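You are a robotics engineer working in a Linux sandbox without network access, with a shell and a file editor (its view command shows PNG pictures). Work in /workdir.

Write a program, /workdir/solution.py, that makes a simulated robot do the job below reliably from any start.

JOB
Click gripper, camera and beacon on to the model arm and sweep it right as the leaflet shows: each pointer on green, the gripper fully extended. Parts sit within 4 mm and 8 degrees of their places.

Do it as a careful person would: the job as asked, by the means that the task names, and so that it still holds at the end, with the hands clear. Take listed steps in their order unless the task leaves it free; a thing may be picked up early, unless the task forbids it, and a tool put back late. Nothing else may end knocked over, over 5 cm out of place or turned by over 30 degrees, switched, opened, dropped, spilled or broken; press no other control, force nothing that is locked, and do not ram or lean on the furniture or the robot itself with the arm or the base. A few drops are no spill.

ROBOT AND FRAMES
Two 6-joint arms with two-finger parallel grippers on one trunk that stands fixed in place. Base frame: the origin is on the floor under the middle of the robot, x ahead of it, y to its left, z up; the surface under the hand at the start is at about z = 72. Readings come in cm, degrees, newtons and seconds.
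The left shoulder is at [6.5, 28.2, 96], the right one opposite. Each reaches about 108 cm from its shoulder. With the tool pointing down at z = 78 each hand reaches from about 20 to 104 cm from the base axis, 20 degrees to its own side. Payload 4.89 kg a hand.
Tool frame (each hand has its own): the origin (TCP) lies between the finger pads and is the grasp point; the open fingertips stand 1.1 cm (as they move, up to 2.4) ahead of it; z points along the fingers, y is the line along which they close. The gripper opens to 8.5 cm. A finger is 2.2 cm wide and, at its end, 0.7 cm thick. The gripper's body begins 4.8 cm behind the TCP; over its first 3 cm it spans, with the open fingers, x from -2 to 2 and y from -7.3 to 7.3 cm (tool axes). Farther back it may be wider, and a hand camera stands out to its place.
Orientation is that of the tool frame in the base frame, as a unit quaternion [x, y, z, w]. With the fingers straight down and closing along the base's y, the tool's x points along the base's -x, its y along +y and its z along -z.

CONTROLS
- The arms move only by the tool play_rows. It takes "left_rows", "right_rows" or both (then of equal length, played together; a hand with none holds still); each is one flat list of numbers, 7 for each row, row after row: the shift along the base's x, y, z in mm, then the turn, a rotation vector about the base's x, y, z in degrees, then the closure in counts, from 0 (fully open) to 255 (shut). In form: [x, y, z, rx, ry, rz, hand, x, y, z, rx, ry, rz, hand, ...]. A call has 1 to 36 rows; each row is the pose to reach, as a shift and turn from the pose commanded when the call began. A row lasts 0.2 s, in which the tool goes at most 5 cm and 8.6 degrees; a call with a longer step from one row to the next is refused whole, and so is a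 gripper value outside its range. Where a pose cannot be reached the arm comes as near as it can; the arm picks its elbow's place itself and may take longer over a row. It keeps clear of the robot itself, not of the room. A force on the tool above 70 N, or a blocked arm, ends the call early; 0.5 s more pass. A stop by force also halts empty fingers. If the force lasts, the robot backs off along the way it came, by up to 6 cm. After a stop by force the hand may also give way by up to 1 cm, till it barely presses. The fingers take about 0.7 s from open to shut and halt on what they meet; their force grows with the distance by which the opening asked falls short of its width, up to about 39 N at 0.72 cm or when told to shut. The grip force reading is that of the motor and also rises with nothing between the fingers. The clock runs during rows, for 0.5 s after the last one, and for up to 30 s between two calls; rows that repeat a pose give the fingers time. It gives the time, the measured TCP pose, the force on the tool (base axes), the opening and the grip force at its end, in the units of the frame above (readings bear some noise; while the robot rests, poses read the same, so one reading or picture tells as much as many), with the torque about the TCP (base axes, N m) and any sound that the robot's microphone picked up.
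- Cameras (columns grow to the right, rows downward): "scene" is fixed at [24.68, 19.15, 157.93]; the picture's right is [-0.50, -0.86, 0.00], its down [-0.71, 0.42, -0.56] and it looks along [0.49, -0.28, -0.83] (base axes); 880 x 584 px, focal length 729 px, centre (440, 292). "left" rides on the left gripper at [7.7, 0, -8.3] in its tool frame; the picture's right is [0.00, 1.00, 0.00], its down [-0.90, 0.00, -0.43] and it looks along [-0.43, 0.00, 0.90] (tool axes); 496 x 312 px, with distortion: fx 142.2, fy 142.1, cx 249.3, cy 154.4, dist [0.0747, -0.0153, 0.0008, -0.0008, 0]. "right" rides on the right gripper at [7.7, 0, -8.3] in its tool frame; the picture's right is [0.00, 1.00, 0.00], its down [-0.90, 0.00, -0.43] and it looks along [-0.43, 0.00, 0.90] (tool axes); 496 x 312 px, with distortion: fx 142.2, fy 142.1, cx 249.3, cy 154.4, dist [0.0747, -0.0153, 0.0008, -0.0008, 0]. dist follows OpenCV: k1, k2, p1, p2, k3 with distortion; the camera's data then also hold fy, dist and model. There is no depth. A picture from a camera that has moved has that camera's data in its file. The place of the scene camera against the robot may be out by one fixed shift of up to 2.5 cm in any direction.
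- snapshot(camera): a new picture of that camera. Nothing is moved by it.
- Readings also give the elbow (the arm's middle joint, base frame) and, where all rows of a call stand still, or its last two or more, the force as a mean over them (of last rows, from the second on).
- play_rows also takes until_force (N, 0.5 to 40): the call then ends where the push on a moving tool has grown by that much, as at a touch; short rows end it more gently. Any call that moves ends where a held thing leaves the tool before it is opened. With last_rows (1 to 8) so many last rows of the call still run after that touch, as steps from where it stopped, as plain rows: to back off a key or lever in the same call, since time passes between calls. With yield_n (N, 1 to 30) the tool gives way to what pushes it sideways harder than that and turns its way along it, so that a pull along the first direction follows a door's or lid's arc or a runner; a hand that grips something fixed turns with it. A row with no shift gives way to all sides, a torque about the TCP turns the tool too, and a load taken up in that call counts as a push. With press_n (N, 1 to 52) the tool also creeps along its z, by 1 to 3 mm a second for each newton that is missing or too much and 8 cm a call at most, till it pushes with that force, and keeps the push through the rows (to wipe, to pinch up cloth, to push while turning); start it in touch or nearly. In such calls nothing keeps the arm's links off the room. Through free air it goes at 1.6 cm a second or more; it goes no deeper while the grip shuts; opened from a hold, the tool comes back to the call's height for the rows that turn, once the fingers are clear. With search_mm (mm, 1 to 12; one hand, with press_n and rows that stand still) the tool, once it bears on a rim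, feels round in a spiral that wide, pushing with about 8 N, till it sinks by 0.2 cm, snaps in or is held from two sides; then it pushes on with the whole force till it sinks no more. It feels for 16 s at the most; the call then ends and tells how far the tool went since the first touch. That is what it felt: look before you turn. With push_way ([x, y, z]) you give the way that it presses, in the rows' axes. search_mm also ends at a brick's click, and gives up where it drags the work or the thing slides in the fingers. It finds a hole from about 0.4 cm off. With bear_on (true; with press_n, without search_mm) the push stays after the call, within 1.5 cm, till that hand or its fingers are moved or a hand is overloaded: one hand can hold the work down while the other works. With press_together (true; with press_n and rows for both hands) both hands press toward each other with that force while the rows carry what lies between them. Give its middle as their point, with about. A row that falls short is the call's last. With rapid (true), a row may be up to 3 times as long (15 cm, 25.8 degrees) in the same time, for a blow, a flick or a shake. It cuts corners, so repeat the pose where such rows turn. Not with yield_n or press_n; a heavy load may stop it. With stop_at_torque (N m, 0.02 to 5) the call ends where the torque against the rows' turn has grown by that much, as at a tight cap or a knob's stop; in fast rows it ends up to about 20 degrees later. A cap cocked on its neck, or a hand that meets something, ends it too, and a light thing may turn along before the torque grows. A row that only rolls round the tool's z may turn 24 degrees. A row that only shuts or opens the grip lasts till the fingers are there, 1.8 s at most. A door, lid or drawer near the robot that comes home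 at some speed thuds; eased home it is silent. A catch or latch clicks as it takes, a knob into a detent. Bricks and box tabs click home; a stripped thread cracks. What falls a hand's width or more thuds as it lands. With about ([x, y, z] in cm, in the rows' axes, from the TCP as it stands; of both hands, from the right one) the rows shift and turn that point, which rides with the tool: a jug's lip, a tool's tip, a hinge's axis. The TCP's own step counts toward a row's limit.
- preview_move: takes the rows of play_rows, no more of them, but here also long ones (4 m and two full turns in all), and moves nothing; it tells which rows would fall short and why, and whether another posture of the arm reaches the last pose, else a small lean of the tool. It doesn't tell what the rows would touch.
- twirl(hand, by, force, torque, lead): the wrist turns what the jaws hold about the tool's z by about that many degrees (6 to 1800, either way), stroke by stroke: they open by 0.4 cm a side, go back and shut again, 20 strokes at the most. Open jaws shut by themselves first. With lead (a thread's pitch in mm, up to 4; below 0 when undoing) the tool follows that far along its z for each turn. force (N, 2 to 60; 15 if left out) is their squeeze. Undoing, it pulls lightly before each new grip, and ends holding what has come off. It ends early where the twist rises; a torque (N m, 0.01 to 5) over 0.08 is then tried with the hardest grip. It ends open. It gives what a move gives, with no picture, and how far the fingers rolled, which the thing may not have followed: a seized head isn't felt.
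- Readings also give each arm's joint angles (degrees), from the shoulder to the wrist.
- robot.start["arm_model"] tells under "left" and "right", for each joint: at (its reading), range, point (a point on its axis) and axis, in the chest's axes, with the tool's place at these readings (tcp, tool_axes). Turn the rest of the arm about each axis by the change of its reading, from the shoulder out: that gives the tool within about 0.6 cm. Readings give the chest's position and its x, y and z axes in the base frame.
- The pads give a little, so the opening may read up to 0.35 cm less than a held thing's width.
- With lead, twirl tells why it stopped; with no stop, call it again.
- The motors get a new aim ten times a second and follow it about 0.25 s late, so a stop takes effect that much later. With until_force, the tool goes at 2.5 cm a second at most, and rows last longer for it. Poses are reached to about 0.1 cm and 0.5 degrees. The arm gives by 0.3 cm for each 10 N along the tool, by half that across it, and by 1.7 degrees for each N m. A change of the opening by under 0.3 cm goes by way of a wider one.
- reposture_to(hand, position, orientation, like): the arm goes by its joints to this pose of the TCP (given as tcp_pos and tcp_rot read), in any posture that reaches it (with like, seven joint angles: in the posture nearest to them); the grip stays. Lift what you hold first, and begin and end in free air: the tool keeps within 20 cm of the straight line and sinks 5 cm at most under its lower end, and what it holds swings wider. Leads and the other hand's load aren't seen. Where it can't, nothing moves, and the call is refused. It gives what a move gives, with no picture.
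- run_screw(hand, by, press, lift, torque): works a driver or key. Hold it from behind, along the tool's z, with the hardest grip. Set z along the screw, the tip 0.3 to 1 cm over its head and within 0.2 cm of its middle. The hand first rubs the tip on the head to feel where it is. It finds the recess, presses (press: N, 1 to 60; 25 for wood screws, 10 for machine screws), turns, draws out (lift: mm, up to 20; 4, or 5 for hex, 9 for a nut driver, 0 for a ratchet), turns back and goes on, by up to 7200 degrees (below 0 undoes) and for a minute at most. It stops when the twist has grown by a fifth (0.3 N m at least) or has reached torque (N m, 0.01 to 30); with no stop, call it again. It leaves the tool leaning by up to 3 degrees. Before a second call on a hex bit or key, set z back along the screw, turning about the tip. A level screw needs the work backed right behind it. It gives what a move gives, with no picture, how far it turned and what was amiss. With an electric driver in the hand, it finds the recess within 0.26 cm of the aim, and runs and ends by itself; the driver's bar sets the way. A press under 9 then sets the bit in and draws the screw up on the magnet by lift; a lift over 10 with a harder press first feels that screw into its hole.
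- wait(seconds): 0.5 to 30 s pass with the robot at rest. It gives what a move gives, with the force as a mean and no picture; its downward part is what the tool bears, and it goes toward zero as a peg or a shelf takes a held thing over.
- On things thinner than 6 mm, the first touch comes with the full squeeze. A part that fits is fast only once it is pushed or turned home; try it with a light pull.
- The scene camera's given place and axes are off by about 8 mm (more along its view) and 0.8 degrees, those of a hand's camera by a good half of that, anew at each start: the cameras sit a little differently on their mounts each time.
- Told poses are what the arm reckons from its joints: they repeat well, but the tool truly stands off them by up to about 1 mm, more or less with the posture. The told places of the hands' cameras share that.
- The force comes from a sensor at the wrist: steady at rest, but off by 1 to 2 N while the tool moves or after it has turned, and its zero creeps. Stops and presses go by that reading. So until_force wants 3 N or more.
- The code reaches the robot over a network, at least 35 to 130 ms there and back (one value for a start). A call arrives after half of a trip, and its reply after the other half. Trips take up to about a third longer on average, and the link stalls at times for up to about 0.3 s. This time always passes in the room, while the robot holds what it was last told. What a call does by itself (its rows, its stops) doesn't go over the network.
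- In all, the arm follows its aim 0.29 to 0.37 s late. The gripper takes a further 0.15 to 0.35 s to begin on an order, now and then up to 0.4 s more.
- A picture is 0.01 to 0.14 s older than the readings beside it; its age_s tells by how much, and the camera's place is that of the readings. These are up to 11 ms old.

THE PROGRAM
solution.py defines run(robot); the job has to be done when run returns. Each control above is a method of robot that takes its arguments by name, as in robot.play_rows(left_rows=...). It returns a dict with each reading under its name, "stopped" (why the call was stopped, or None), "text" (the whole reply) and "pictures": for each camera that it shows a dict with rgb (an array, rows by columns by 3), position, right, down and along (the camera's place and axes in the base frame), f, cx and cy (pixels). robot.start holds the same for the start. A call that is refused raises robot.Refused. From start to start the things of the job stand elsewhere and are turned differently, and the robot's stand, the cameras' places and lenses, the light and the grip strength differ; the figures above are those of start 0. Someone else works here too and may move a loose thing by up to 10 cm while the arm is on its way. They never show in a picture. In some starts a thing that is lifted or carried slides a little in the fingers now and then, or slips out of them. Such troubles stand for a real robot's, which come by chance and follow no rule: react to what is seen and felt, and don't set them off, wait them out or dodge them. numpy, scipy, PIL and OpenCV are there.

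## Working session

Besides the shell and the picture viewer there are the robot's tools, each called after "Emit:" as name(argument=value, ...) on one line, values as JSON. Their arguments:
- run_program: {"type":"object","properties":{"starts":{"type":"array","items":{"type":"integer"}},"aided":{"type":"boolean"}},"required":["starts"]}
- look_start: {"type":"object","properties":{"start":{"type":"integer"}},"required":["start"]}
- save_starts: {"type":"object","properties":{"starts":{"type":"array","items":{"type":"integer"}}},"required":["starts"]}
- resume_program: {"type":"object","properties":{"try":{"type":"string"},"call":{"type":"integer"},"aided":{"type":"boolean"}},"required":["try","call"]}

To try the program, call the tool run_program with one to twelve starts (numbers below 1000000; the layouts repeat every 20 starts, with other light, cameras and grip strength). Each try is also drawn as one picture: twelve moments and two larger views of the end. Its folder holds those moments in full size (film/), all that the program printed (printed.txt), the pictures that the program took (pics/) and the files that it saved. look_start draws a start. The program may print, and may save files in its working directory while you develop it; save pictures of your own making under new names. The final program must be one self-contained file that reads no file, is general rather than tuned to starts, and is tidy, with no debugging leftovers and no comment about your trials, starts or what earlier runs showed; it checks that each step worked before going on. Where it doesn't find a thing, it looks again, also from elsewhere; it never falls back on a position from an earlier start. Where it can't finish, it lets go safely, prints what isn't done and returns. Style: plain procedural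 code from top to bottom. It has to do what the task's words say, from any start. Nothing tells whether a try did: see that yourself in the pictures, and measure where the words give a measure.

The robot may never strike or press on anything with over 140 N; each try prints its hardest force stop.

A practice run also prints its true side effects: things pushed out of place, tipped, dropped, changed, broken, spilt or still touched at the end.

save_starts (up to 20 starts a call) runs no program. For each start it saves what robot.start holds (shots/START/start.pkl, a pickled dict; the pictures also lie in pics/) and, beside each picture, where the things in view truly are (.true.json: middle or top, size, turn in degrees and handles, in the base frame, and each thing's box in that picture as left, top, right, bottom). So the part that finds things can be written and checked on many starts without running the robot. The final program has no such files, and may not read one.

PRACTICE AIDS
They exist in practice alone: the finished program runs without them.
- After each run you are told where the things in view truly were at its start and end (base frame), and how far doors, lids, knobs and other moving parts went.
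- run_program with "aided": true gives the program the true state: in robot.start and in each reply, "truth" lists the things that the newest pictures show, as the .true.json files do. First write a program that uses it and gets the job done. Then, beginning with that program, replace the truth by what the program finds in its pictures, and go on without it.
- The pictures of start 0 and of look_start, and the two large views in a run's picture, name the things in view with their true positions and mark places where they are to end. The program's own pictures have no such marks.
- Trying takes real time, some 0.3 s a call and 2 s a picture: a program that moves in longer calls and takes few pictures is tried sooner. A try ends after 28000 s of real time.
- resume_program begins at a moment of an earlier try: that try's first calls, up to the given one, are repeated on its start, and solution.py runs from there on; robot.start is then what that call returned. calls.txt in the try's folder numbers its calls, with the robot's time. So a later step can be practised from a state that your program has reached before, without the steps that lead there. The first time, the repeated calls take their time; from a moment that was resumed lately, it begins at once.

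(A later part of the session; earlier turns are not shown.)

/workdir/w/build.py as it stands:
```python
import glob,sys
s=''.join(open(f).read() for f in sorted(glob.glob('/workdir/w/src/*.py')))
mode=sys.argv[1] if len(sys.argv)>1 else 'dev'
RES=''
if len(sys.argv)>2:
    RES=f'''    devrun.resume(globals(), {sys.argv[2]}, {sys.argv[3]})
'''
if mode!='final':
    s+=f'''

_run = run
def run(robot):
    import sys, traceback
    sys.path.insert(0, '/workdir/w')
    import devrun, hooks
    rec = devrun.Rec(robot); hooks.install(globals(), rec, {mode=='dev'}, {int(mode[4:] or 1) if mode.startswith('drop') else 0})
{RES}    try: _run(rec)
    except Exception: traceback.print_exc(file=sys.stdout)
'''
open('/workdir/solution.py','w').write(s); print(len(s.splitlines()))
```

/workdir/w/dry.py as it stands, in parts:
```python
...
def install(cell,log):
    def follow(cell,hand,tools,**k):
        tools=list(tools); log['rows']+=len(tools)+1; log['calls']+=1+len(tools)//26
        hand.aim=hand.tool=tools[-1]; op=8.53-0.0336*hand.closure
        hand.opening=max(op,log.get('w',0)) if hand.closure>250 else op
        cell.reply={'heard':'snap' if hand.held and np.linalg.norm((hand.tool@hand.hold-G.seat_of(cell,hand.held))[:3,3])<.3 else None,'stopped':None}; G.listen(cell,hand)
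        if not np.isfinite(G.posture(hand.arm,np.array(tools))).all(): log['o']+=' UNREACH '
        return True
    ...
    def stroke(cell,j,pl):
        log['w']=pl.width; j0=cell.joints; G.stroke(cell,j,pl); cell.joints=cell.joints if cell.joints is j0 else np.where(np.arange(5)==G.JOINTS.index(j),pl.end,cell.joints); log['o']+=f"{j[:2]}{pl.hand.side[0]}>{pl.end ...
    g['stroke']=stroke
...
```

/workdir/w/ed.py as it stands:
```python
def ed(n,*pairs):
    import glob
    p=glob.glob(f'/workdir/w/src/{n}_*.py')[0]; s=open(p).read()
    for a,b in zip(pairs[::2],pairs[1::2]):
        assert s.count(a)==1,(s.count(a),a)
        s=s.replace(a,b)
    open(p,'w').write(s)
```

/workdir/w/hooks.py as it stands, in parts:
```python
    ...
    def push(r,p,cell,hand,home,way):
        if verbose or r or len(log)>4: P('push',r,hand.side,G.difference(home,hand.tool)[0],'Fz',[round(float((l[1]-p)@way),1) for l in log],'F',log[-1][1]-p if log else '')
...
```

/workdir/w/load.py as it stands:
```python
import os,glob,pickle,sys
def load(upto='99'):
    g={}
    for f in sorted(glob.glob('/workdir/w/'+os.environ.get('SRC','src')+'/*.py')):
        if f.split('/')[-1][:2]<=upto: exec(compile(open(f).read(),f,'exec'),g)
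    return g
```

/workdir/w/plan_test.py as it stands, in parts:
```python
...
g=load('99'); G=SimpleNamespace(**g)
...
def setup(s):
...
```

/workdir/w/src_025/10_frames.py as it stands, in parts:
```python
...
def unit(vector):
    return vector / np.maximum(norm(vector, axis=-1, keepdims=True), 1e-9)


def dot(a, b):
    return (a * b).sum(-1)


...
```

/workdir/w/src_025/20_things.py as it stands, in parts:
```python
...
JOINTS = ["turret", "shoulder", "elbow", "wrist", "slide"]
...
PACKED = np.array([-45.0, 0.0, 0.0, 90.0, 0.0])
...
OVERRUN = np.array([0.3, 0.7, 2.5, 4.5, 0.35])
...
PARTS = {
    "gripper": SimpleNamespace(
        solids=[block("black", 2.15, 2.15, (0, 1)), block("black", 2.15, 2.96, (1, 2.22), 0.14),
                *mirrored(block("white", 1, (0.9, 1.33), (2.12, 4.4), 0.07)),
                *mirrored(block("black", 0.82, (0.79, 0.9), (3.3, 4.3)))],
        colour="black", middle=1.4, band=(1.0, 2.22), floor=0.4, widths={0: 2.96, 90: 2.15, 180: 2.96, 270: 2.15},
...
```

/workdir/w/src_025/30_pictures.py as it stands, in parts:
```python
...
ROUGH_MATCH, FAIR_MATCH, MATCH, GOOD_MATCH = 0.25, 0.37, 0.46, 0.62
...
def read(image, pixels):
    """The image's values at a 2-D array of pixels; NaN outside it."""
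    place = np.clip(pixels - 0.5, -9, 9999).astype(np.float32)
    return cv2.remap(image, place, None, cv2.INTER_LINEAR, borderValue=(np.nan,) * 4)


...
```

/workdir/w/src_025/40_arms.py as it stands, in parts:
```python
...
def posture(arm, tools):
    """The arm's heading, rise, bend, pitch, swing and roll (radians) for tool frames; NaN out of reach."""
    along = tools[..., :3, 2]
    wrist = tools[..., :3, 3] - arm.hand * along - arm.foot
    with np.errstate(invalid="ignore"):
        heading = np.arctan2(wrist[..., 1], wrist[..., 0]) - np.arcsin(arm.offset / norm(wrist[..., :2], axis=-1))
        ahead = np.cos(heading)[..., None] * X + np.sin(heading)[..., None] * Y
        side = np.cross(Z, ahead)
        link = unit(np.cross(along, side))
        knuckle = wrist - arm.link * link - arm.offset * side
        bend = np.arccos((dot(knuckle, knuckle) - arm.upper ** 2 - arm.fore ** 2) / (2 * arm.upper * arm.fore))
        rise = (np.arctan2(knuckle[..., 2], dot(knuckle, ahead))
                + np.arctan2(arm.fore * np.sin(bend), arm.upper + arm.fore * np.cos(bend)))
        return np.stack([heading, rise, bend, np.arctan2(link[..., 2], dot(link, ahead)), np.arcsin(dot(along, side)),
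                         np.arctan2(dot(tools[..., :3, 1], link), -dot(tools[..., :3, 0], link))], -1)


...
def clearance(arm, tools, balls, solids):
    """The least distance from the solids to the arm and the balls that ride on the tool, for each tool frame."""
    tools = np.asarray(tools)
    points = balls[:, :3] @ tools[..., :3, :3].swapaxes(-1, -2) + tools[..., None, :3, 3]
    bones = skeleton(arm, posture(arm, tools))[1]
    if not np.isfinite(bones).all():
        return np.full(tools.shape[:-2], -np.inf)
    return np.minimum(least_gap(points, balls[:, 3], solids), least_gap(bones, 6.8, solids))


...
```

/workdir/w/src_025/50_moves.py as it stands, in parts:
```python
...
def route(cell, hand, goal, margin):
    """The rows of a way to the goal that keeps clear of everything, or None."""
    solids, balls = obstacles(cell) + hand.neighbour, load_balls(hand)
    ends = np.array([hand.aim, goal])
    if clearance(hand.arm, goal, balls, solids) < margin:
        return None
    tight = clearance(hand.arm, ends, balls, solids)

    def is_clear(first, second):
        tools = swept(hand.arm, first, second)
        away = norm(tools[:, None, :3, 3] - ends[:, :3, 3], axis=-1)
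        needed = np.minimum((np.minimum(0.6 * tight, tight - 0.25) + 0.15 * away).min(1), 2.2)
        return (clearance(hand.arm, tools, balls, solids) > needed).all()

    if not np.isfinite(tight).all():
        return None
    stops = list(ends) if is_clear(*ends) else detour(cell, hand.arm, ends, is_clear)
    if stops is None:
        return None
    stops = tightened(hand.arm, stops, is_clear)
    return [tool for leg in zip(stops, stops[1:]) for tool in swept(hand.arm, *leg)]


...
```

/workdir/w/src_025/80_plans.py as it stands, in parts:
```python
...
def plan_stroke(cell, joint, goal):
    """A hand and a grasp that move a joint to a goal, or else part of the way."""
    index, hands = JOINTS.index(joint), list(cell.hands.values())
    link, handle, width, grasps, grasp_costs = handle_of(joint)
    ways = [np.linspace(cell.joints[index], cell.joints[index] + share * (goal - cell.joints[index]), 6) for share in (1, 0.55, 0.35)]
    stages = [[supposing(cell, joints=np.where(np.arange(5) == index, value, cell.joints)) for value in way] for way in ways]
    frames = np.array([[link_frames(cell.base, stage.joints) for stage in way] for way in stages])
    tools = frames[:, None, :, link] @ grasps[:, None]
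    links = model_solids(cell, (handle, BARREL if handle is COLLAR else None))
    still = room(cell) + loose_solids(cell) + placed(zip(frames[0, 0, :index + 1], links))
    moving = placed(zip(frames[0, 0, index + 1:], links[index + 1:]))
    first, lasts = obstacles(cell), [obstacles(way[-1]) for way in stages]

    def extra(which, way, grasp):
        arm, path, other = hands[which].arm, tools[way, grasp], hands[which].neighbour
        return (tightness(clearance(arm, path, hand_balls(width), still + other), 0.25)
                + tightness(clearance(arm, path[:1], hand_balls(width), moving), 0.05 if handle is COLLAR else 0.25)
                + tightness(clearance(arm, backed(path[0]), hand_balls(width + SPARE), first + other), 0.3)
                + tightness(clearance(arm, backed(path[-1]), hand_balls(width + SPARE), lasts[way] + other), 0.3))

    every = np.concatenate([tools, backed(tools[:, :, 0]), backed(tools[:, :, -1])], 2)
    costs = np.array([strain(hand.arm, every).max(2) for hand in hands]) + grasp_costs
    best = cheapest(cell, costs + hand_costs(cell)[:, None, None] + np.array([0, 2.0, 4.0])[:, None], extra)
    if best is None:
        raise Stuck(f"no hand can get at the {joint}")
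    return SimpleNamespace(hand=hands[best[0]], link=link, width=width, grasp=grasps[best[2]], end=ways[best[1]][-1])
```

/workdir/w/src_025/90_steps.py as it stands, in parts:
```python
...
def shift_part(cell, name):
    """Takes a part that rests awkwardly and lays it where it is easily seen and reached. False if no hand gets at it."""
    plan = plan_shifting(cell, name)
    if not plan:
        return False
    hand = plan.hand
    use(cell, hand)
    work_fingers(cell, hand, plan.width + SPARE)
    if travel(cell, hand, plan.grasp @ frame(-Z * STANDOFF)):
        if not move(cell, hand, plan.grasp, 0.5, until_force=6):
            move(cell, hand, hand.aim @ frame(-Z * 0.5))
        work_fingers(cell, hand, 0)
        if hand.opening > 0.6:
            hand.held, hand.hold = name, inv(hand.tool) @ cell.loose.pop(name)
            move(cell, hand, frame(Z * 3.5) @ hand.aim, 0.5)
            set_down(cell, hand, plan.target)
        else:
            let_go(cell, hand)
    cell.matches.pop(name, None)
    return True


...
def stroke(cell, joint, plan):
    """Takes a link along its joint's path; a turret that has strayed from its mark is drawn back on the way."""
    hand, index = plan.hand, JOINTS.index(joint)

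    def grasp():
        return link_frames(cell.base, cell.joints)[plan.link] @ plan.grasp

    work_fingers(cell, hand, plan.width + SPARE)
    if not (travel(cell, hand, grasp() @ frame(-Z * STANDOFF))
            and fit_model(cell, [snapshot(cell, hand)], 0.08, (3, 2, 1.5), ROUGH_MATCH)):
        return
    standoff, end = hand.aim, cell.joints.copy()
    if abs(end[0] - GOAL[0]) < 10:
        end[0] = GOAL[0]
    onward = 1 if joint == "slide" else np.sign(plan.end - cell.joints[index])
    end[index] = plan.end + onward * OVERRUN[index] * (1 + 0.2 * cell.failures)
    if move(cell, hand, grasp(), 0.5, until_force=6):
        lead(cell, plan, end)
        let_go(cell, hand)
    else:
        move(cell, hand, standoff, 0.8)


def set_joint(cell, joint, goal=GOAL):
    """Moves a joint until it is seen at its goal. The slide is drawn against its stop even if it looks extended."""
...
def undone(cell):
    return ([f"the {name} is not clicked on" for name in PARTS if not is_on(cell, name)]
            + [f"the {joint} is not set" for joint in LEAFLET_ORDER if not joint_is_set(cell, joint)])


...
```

```bash
cd /workdir/w; cat show.py; python show.py 25,45 230 264 | cut -c1-220
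```

```text
import sys,numpy as np
from devrun import entries
from load import load
from types import SimpleNamespace
from scipy.spatial.transform import Rotation as R
np.set_printoptions(precision=2,suppress=True,linewidth=220)
a=sys.argv; run=tuple(map(int,a[1].split(','))); run=run if len(run)>1 else run[0]
lo,hi=int(a[2]),int(a[3])
for i,(n,k,r) in enumerate(entries(run)):
    if lo<=i<=hi:
        side='left' if 'left_rows' in k or k.get('camera')=='left' else 'right'
        if 't' not in r: print(i,n); continue
        T={t['name']:t for t in r.get('truth') or []}
        j=[T[x]['now'] if x in T else None for x in ('turret','upper arm','forearm','wrist','slide')] if T else ''
        rows=np.reshape(k.get(side+'_rows',[]),(-1,7))
        print(i,n[:5],side[0],len(rows),rows[-1,6] if len(rows) else '',k.get('until_force',''),'t%.0f'%r['t'],np.array(r[side+'_tcp_pos']),R.from_quat(r[side+'_tcp_rot']).as_matrix()[:,2],'F',np.array(r[side+'_ft_force']),'M',np.array(r[side+'_moment']),r[side+'_opening'],r[side+'_finger_force'],(r.get('stopped') or '')[:40],r.get('heard') or '',j)
230 play_ l 8 140.0  t610 [66.12 17.51 79.55] [-0.31  0.07 -0.95] F [0.5 0.1 0. ] M [-0.02  0.06  0.  ] 3.88 0.0   [-13.6, -83.1, 0.5, 89.9, -0.0]
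231 play_ l 4 137.0  t612 [66.12 17.52 79.54] [-0.31  0.07 -0.95] F [ 0.4 -0.4 -0.3] M [ 0.05  0.07 -0.02] 3.88 0.0   [-13.6, -83.1, 0.5, 89.9, -0.0]
232 play_ l 26 137.0  t618 [74.63  1.71 94.73] [ 0.49 -0.12 -0.86] F [ 3.3 -3.5  2.6] M [0.45 0.65 0.17] 3.88 0.2   [-13.6, -83.1, 0.5, 89.9, -0.0]
233 play_ l 5 137.0  t620 [75.5   1.85 87.94] [ 0.49 -0.12 -0.87] F [ 2.5 -2.6  2.9] M [0.34 0.59 0.12] 3.88 0.0   [-13.6, -83.1, 0.5, 89.9, -0.0]
234 snapshot
235 play_ l 12 137.0 6 t623 [78.    1.27 83.67] [ 0.48 -0.12 -0.87] F [ 0.5  0.2 -0.6] M [-0.05  0.02 -0.04] 3.88 0.1   [-13.6, -83.1, 0.5, 89.9, -0.0]
236 play_ l 4 253.0  t625 [78.    1.28 83.84] [ 0.49 -0.12 -0.86] F [-0.5  0.9  3.7] M [ 0.11  0.27 -0.23] 2.24 40.7   [-10.9, -83.2, 0.5, 89.9, -0.0]
237 play_ l 9 253.0  t627 [79.24  0.99 83.81] [ 0.44 -0.25 -0.86] F [-2.7  1.9  2.2] M [ 0.02 -0.17  0.  ] 2.24 41.2   [-25.6, -83.4, 0.5, 89.9, -0.0]
238 play_ l 9 253.0  t630 [80.41  0.37 83.78] [ 0.36 -0.36 -0.86] F [-1.9  2.9  2.2] M [-0.59 -0.55  0.03] 2.24 40.5   [-40.8, -83.6, 0.4, 89.9, -0.0]
239 play_ l 4 139.0  t632 [80.41  0.38 83.78] [ 0.36 -0.36 -0.86] F [-1.   1.  -0.7] M [-0.16 -0.17  0.  ] 3.88 0.1   [-40.8, -83.6, 0.4, 89.9, -0.0]
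240 play_ l 8 139.0  t634 [78.65  2.03 87.98] [ 0.36 -0.36 -0.86] F [-0.1  0.7 -1.6] M [-0.15 -0.12 -0.03] 3.88 0.1   [-40.8, -83.6, 0.4, 89.9, -0.0]
241 play_ l 8 0.0  t637 [81.42  8.19 90.29] [ 0.2  -0.61 -0.76] F [-2.   0.5 -1.6] M [-0.21 -0.25  0.17] 8.53 0.0   [-40.8, -83.6, 0.4, 89.9, -0.0]
242 snapshot
243 play_ l 18 0.0  t641 [81.44 -1.6  90.75] [ 0.23  0.38 -0.9 ] F [ 1.6  0.5 -0.1] M [-0.07  0.16  0.04] 8.53 0.1   [-40.8, -83.6, 0.4, 89.9, -0.0]
244 snapshot
245 play_ l 26 0.0  t648 [85.36  6.16 99.71] [ 0.14 -0.59 -0.79] F [-1.7 -0.1 -1.7] M [-0.17 -0.21  0.12] 8.53 0.0   [-40.8, -83.6, 0.4, 89.9, -0.0]
246 play_ l 12 0.0  t651 [83.57  8.78 90.24] [ 0.14 -0.63 -0.77] F [-1.9 -0.1 -1.6] M [-0.16 -0.22  0.17] 8.53 0.1   [-40.8, -83.6, 0.4, 89.9, -0.0]
247 snapshot
248 play_ l 4 137.0  t654 [83.56  8.79 90.25] [ 0.14 -0.63 -0.77] F [-1.7 -0.3 -1.8] M [-0.15 -0.2   0.14] 3.92 0.0   [-40.8, -83.6, 0.4, 89.9, -0.0]
249 play_ l 26 137.0  t660 [82.83  7.4  95.78] [ 0.07 -0.43 -0.9 ] F [-2.   1.  -1.4] M [-0.23 -0.26  0.12] 3.92 0.1   [-40.8, -83.6, 0.4, 89.9, -0.0]
250 play_ l 26 137.0  t666 [81.14  1.91 90.74] [ 0.04 -0.07 -1.  ] F [-2.7  3.8 -2.9] M [-0.53 -0.48  0.03] 3.92 0.1   [-40.8, -83.6, 0.4, 89.9, -0.0]
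251 play_ l 14 137.0  t670 [80.22 -0.5  89.33] [ 0.07  0.09 -0.99] F [-2.9  5.3 -3.7] M [-0.63 -0.59 -0.06] 3.92 0.1   [-40.8, -83.6, 0.4, 89.9, -0.0]
252 snapshot
253 play_ l 11 137.0 6 t673 [80.5  -0.09 84.35] [ 0.07  0.09 -0.99] F [-0.9  0.2  0.3] M [-0.05 -0.13  0.  ] 3.92 0.0   [-40.8, -83.6, 0.4, 89.9, -0.0]
254 play_ l 4 253.0  t674 [80.52 -0.1  84.37] [ 0.07  0.09 -0.99] F [-0.4 -0.4 -0.2] M [-0.14 -0.33  0.03] 2.28 40.7   [-40.1, -83.7, 0.4, 89.9, -0.0]
255 play_ l 3 253.0  t676 [80.76 -0.32 84.36] [ 0.08  0.08 -0.99] F [-0.5 -0.1  0.2] M [-0.16 -0.2   0.02] 2.28 40.9   [-44.0, -83.7, 0.4, 89.9, -0.0]
256 play_ l 4 138.0  t678 [80.76 -0.31 84.36] [ 0.08  0.08 -0.99] F [-0.7 -0.7 -0.3] M [ 0.08 -0.11  0.  ] 3.92 0.0   [-44.1, -83.7, 0.4, 89.9, -0.0]
257 play_ l 8 138.0  t680 [80.36 -0.66 89.32] [ 0.08  0.08 -0.99] F [-0.9 -0.1 -1.2] M [ 0.02 -0.14 -0.01] 3.92 0.0   [-44.1, -83.7, 0.4, 89.9, -0.0]
258 play_ l 9 0.0  t683 [80.48  0.91 92.34] [ 0.38  0.29 -0.88] F [ 0.3 -0.4 -0.8] M [ 0.07 -0.03  0.01] 8.53 0.1   [-44.1, -83.7, 0.4, 89.9, -0.0]
259 snapshot
260 play_ l 26 0.0  t689 [81.48 -1.13 91.73] [ 0.26  0.35 -0.9 ] F [ 3.  -3.1  2.2] M [0.23 0.52 0.22] 8.53 0.1   [-44.1, -83.7, 0.4, 89.9, -0.0]
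261 play_ l 11 0.0  t692 [81.29 -1.6  91.65] [ 0.22  0.38 -0.9 ] F [ 4.7 -4.7  3.1] M [0.36 0.77 0.34] 8.53 0.0   [-44.1, -83.7, 0.4, 89.9, -0.0]
262 snapshot
263 play_ l 21 0.0  t697 [79.36  5.36 91.61] [ 0.38 -0.23 -0.9 ] F [ 2.1 -2.5  1.1] M [0.32 0.37 0.04] 8.53 0.1   [-44.1, -83.7, 0.4, 89.9, -0.0]
264 snapshot
```

```bash
cd /workdir/w; python - <<'E'
from ed import ed
ed('90','''    """Checks and refines a loose part's frame in one more picture."""
''','''    """Checks and refines a loose part's frame in one more picture. After a failure it is taken to be hidden, not gone."""
''','''    return match > ROUGH_MATCH / (1 + cell.failures)
''','''    return match > ROUGH_MATCH or cell.failures > 0
''','''    for attempt in range(16):
        cell.failures''','''    for attempt in range(16):
        if PARTS[name].link:
            fold_up(cell)
        cell.failures''','''def is_on(cell, name):
''','''def fold_up(cell):
    """Brings the model's arm back on to its stops, where it does not give way to a push."""
    for joint in ("shoulder", "wrist", "elbow"):
        set_joint(cell, joint, PACKED)


def is_on(cell, name):
''')
E
cat > dry2.py <<'E'
"""dry run: a part is missing with the arm partly or fully set"""
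from dry import *
for s in map(int,sys.argv[1:]):
    cell=setup(s%20); log=dict(rows=0,calls=0,o='',rt=0,s=s); install(cell,log); rng=np.random.default_rng(s); t=time.process_time()
    n=['gripper','camera'][s%2]; cell.seated=[k for k in G.PARTS if k!=n]; cell.latched.update(dict.fromkeys(cell.seated,True))
    for k in cell.seated: del cell.loose[k]
    cell.joints=np.array([[0,0,45,45,0],[0,105,45,45,0],[0,105,45,45,3.]][s%3],float)
    try: g['work'](cell); g['clear_hands'](cell)
    except G.Stuck as e: log['o']+='STUCK '+str(e)
    print(s,log['o'],G.undone(cell),'calls',log['calls'],flush=True)
E
export OMP_NUM_THREADS=1 OPENBLAS_NUM_THREADS=1; (timeout 560 python dry2.py $(seq 0 7) > o1.txt 2>&1 & timeout 560 python dry2.py $(seq 8 15) > o2.txt 2>&1; wait); cat o1.txt o2.txt | sed 's/(z[0-9/]*) //g;s/\[slow[^]]*\] //g' | cut -c1-200
```

```text
0 wrl>90 ell>0 gl0 ell>45 wrl>45 shr>105 slr>3  [] calls 200
1 shl>47 shl>0 wrl>90 ell>0 cl16 ell>45 wrl>45 shl>58 shl>105 slr>3  [] calls 260
2 shr>0 wrr>90 elr>0 gl12 ell>45 wrl>45 shr>105 slr>3  [] calls 226
3 wrl>90 ell>0 cl35 ell>45 wrl>45 shr>105 slr>3  [] calls 197
4 shr>0 wrr>90 elr>0 gl60 ell>45 wrl>45 shr>105 slr>3  [] calls 222
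5 shr>0 wrr>90 elr>0 cl25 ell>45 wrl>45 shr>105 slr>3  [] calls 221
6 wrl>90 ell>0 gl0 ell>45 wrl>45 shr>105 slr>3  [] calls 196
7 shr>0 wrr>90 elr>0 cr8 elr>45 wrr>45 shr>105 slr>3  [] calls 222
8 shr>0 wrr>90 elr>0 gr0 elr>45 wrr>45 shr>105 slr>3  [] calls 223
9 wrl>90 ell>0 cl35 ell>45 wrl>45 shr>105 slr>3  [] calls 194
10 shr>0 wrr>90 elr>0 noshift tur>-14 SHIFT tur>0 gl0 ell>45 wrl>45 shr>105 slr>3  [] calls 278
11 shr>0 wrr>90 elr>0 cr16 elr>45 wrr>45 shr>105 slr>3  [] calls 228
12 wrl>90 ell>0 gl0 ell>45 wrl>45 shl>58 shl>105 slr>3  [] calls 219
13 shl>47 shl>0 wrl>90 ell>0 noshift tul>-14 SHIFT tul>0 cl4 ell>45 wrl>45 shl>58 shl>105 slr>3  [] calls 322
```

```bash
cd /workdir/w; pgrep -af dry; diff -r src src_025; cat o1.txt o2.txt | sed 's/(z[0-9/]*) //g;s/\[slow[^]]*\] //g' | cut -c1-200 | tail -4; ls ../runs | tail -2
```

```text
diff -r src/90_steps.py src_025/90_steps.py
27c27
<     """Checks and refines a loose part's frame in one more picture. After a failure it is taken to be hidden, not gone."""
---
>     """Checks and refines a loose part's frame in one more picture."""
31c31
<     return match > ROUGH_MATCH or cell.failures > 0
---
>     return match > ROUGH_MATCH / (1 + cell.failures)
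210,215d209
< def fold_up(cell):
<     """Brings the model's arm back on to its stops, where it does not give way to a push."""
<     for joint in ("shoulder", "wrist", "elbow"):
<         set_joint(cell, joint, PACKED)
< 
< 
224,225d217
<         if PARTS[name].link:
<             fold_up(cell)
10 shr>0 wrr>90 elr>0 noshift tur>-14 SHIFT tur>0 gl0 ell>45 wrl>45 shr>105 slr>3  [] calls 278
11 shr>0 wrr>90 elr>0 cr16 elr>45 wrr>45 shr>105 slr>3  [] calls 228
12 wrl>90 ell>0 gl0 ell>45 wrl>45 shl>58 shl>105 slr>3  [] calls 219
13 shl>47 shl>0 wrl>90 ell>0 noshift tul>-14 SHIFT tul>0 cl4 ell>45 wrl>45 shl>58 shl>105 slr>3  [] calls 322
025_start51
025_start58
```

```bash
cd /workdir/w; export OMP_NUM_THREADS=1 OPENBLAS_NUM_THREADS=1; (time timeout 400 python dry2.py 14 > o1.txt 2>&1) 2>&1 | grep real & (time timeout 400 python dry2.py 15 > o2.txt 2>&1) 2>&1 | grep real; wait; cat o1.txt o2.txt | sed 's/(z[0-9/]*) //g' | cut -c1-400
```

```text
real	0m25.666s
real	6m40.012s
15 wrl>90 [slow 2.1 m0.1] ell>0 cl25 [slow 2.0 m0.1] ell>45 wrl>45 shr>105 slr>3  [] calls 200
```

```bash
cd /workdir/w; export OMP_NUM_THREADS=1 OPENBLAS_NUM_THREADS=1; cat > dry3.py <<'E'
import signal,sys,traceback
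src=open('dry2.py').read()
ns={'__name__':'x'}
def h(sig,fr):
    print(ns['log']['o']); traceback.print_stack(fr); sys.exit()
signal.signal(signal.SIGALRM,h); signal.alarm(90)
exec(src,ns)
E
python dry3.py 14 2>&1 | grep -v '^    ' | cut -c1-900
```

```text
  File "/workdir/w/dry3.py", line 7, in <module>
  File "<string>", line 8, in <module>
  File "/workdir/w/src/90_steps.py", line 339, in work
  File "/workdir/w/src/90_steps.py", line 311, in set_joint
  File "/workdir/w/src/70_looking.py", line 70, in look_at_model
  File "/workdir/w/src/70_looking.py", line 46, in look
  File "/workdir/w/src/50_moves.py", line 136, in travel
  File "/workdir/w/dry.py", line 46, in route
  File "/workdir/w/src/50_moves.py", line 115, in route
  File "/workdir/w/src/40_arms.py", line 77, in clearance
  File "/workdir/w/src/40_arms.py", line 65, in least_gap
[slow 1.1 m0.1] shr>0 wrr>90 elr>0 gr4 (z104/22) elr>45  UNREACH wrr>45 [FAIL 0.0 m0.1] 
```

```bash
cd /workdir/w; export OMP_NUM_THREADS=1 OPENBLAS_NUM_THREADS=1; python - <<'E'
from ed import ed
ed('40','''    """The arm's heading, rise, bend, pitch, swing and roll (radians) for tool frames; NaN out of reach."""
    along = tools[..., :3, 2]
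    wrist = tools[..., :3, 3] - arm.hand * along - arm.foot
    with np.errstate(invalid="ignore"):
        heading = np.arctan2(wrist[..., 1], wrist[..., 0]) - np.arcsin(arm.offset / norm(wrist[..., :2], axis=-1))
        ahead = np.cos(heading)[..., None] * X + np.sin(heading)[..., None] * Y
        side = np.cross(Z, ahead)
        link = unit(np.cross(along, side))
        knuckle = wrist - arm.link * link - arm.offset * side
        bend = np.arccos((dot(knuckle, knuckle) - arm.upper ** 2 - arm.fore ** 2) / (2 * arm.upper * arm.fore))
        rise = (np.arctan2(knuckle[..., 2], dot(knuckle, ahead))
                + np.arctan2(arm.fore * np.sin(bend), arm.upper + arm.fore * np.cos(bend)))
        return np.stack([heading, rise, bend, np.arctan2(link[..., 2], dot(link, ahead)), np.arcsin(dot(along, side)),
                         np.arctan2(dot(tools[..., :3, 1], link), -dot(tools[..., :3, 0], link))], -1)
''','''    """The arm's heading, rise, bend, pitch, swing and roll (radians) for tool frames; out of reach it has no bend."""
    along = tools[..., :3, 2]
    wrist = tools[..., :3, 3] - arm.hand * along - arm.foot
    aside = np.clip(arm.offset / norm(wrist[..., :2], axis=-1), -1, 1)
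    heading = np.arctan2(wrist[..., 1], wrist[..., 0]) - np.arcsin(aside)
    ahead = np.cos(heading)[..., None] * X + np.sin(heading)[..., None] * Y
    side = np.cross(Z, ahead)
    link = unit(np.cross(along, side))
    knuckle = wrist - arm.link * link - arm.offset * side
    stretch = (dot(knuckle, knuckle) - arm.upper ** 2 - arm.fore ** 2) / (2 * arm.upper * arm.fore)
    bend = np.arccos(np.clip(stretch, -1, 1))
    rise = (np.arctan2(knuckle[..., 2], dot(knuckle, ahead))
            + np.arctan2(arm.fore * np.sin(bend), arm.upper + arm.fore * np.cos(bend)))
    return np.stack([heading, rise, bend, np.arctan2(link[..., 2], dot(link, ahead)),
                     np.arcsin(np.clip(dot(along, side), -1, 1)),
                     np.arctan2(dot(tools[..., :3, 1], link), -dot(tools[..., :3, 0], link))], -1)
''','''    if not np.isfinite(bones).all():
        return np.full(tools.shape[:-2], -np.inf)
''','')
ed('50','''    if clearance(hand.arm, goal, balls, solids) < margin:
        return None
    tight = clearance(hand.arm, ends, balls, solids)
''','''    tight = clearance(hand.arm, ends, balls, solids)
    if tight[1] < margin or posture(hand.arm, goal)[2] == 0:
        return None
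''','''    if not np.isfinite(tight).all():
        return None
''','')
ed('80','''    """A hand and a grasp that move a joint to a goal, or else part of the way."""
''','''    """A hand and a grasp that lead a joint a little past a goal, or else part of the way."""
''','''    ways = [np.linspace(cell.joints[index], cell.joints[index] + share * (goal - cell.joints[index]), 6) for share in (1, 0.55, 0.35)]
''','''    now = cell.joints[index]
    overrun = OVERRUN[index] * (1 + 0.2 * cell.failures) * (1 if joint == "slide" else np.sign(goal - now))
    ways = [np.linspace(now, now + share * (goal + overrun - now), 6) for share in (1, 0.55, 0.35)]
''')
ed('90','''    onward = 1 if joint == "slide" else np.sign(plan.end - cell.joints[index])
    end[index] = plan.end + onward * OVERRUN[index] * (1 + 0.2 * cell.failures)
''','''    end[JOINTS.index(joint)] = plan.end
''','''    hand, index = plan.hand, JOINTS.index(joint)

    def grasp():''','''    hand = plan.hand

    def grasp():''')
s=open('dry.py').read()
s=s.replace("if not np.isfinite(G.posture(hand.arm,np.array(tools))).all(): log","if (G.posture(hand.arm,np.array(tools))[:,2]==0).any(): log")
s=s.replace("==G.JOINTS.index(j),pl.end,cell.joints)","==G.JOINTS.index(j),pl.end-(G.OVERRUN*np.sign(pl.end-j0))[G.JOINTS.index(j)],cell.joints)")
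open('dry.py','w').write(s)
E
grep -n "nan_to_num(costs\|isfinite" src/[4-9]*.py | cut -c1-150
(timeout 280 python dry.py plain $(seq 0 9) > o1.txt 2>&1 & timeout 280 python dry.py plain $(seq 10 19) > o2.txt 2>&1; wait); cat o1.txt o2.txt | sed 's/(z[0-9/]*) //g;s/\[slow[^]]*\] //g' | cut -c1-200; timeout 200 python dry2.py 14| sed 's/(z[0-9/]*) //g;s/\[slow[^]]*\] //g'
```

```text
src/50_moves.py:89:        if np.isfinite(strain(arm, tip)) and is_clear(stem[-1], tip):
src/60_finding.py:195:    return np.nansum(seen, 0) / np.maximum(np.isfinite(seen).sum(0), 2)
src/60_finding.py:256:        pairs = (np.nansum(seen, 0) ** 2 - np.nansum(seen ** 2, 0)) / np.maximum(np.isfinite(seen).sum(0), 2) ** 2
src/70_looking.py:39:    while len(views) < count and np.isfinite(costs).any():
src/70_looking.py:43:        best = np.argmin(np.nan_to_num(costs + 0.6 * effort + alike, nan=np.inf))
src/80_plans.py:96:        return cost + site_cost(which, target + 1, second, kind) if np.isfinite(cost) else cost
src/80_plans.py:124:    while len(spots) < 5 and np.isfinite(score.max()):
src/90_steps.py:69:    return (np.isfinite(strain(hand.arm, raised(tool, way_out(pose)))).all()
0 gl8 cl12 bl4 tul>0 ell>48 wrl>40 shr>106 slr>3  0 rows 1996 calls 238 cpu 19 route 10
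1 gl0 cl4 bl4 tul>0 ell>48 wrl>40 shl>58 shl>106 slr>3  0 rows 2474 calls 270 cpu 28 route 20
2 gl25 cl12 bl4 tul>0 ell>48 wrl>40 shr>106 slr>3  0 rows 2173 calls 245 cpu 21 route 11
3 gl8 cl12 bl4 tul>0 ell>48 wrl>40 shr>106 slr>3  0 rows 2034 calls 236 cpu 18 route 9
4 gl8 cl12 bl4 tul>0 ell>48 wrl>40 shr>106 slr>3  0 rows 1982 calls 238 cpu 15 route 7
5 gl8 cl12 bl4 tul>0 ell>48 wrl>40 shr>106 slr>3  0 rows 2092 calls 241 cpu 19 route 9
6 gl8 cl12 bl4 tul>0 ell>48 wrl>40 shr>106 slr>3  0 rows 2071 calls 239 cpu 17 route 8
7 gl25 cl4 bl4 tul>0 ell>48 wrl>40 shr>106 slr>3  0 rows 2123 calls 245 cpu 18 route 11
8 gl4 cl4 bl4 tul>0 ell>48 wrl>40 shr>106 slr>3  0 rows 1988 calls 237 cpu 16 route 10
9 gl8 cl12 bl4 tul>0 ell>48 wrl>40 shr>106 slr>3  0 rows 1969 calls 235 cpu 17 route 8
10 gl8 cl12 bl4 tul>0 ell>48 wrl>40 shr>106 slr>3  0 rows 2041 calls 236 cpu 17 route 8
11 gr4 cr4 bl4 tul>0 ell>48 wrl>40 shr>106 slr>3  0 rows 2171 calls 245 cpu 19 route 11
12 gl0 cl4 bl4 tul>0 ell>48 wrl>40 shl>58 shl>106 slr>3  0 rows 2410 calls 263 cpu 21 route 15
13 gl4 cl8 bl4 tul>0 ell>48 wrl>40 shl>58 shl>106 slr>3  0 rows 2284 calls 258 cpu 20 route 12
14 gl0 cl0 bl4 tul>0 ell>48 wrl>40 shr>106 slr>3  0 rows 2138 calls 242 cpu 16 route 11
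15 gr0 cr0 br4 tur>0 elr>48 wrr>40 shr>106 slr>3  0 rows 2144 calls 243 cpu 16 route 10
16 gl8 cl12 bl4 tul>0 ell>48 wrl>40 shr>106 slr>3  0 rows 2113 calls 241 cpu 14 route 7
17 gl25 cl12 bl60 tul>0 ell>48 wrl>40 shr>106 slr>3  0 rows 1985 calls 233 cpu 15 route 8
18 gl0 cl12 bl4 tul>0 ell>48 wrl>40 shr>106 slr>3  0 rows 2012 calls 237 cpu 16 route 9
19 gr8 cr12 bl4 tul>0 elr>48 wrr>40 shr>106 slr>3  0 rows 2089 calls 239 cpu 18 route 10
14 shr>-1 wrr>94 elr>-2 gr4 elr>48 wrr>40 shr>106 slr>3  [] calls 219
```

```bash
cd /workdir/w; python - <<'E'
from ed import ed
ed('70','np.argmin(np.nan_to_num(costs + 0.6 * effort + alike, nan=np.inf))','np.argmin(costs + 0.6 * effort + alike)')
E
rm -rf src_026; cp -r src src_026; python build.py quiet
```

```text
1601
```

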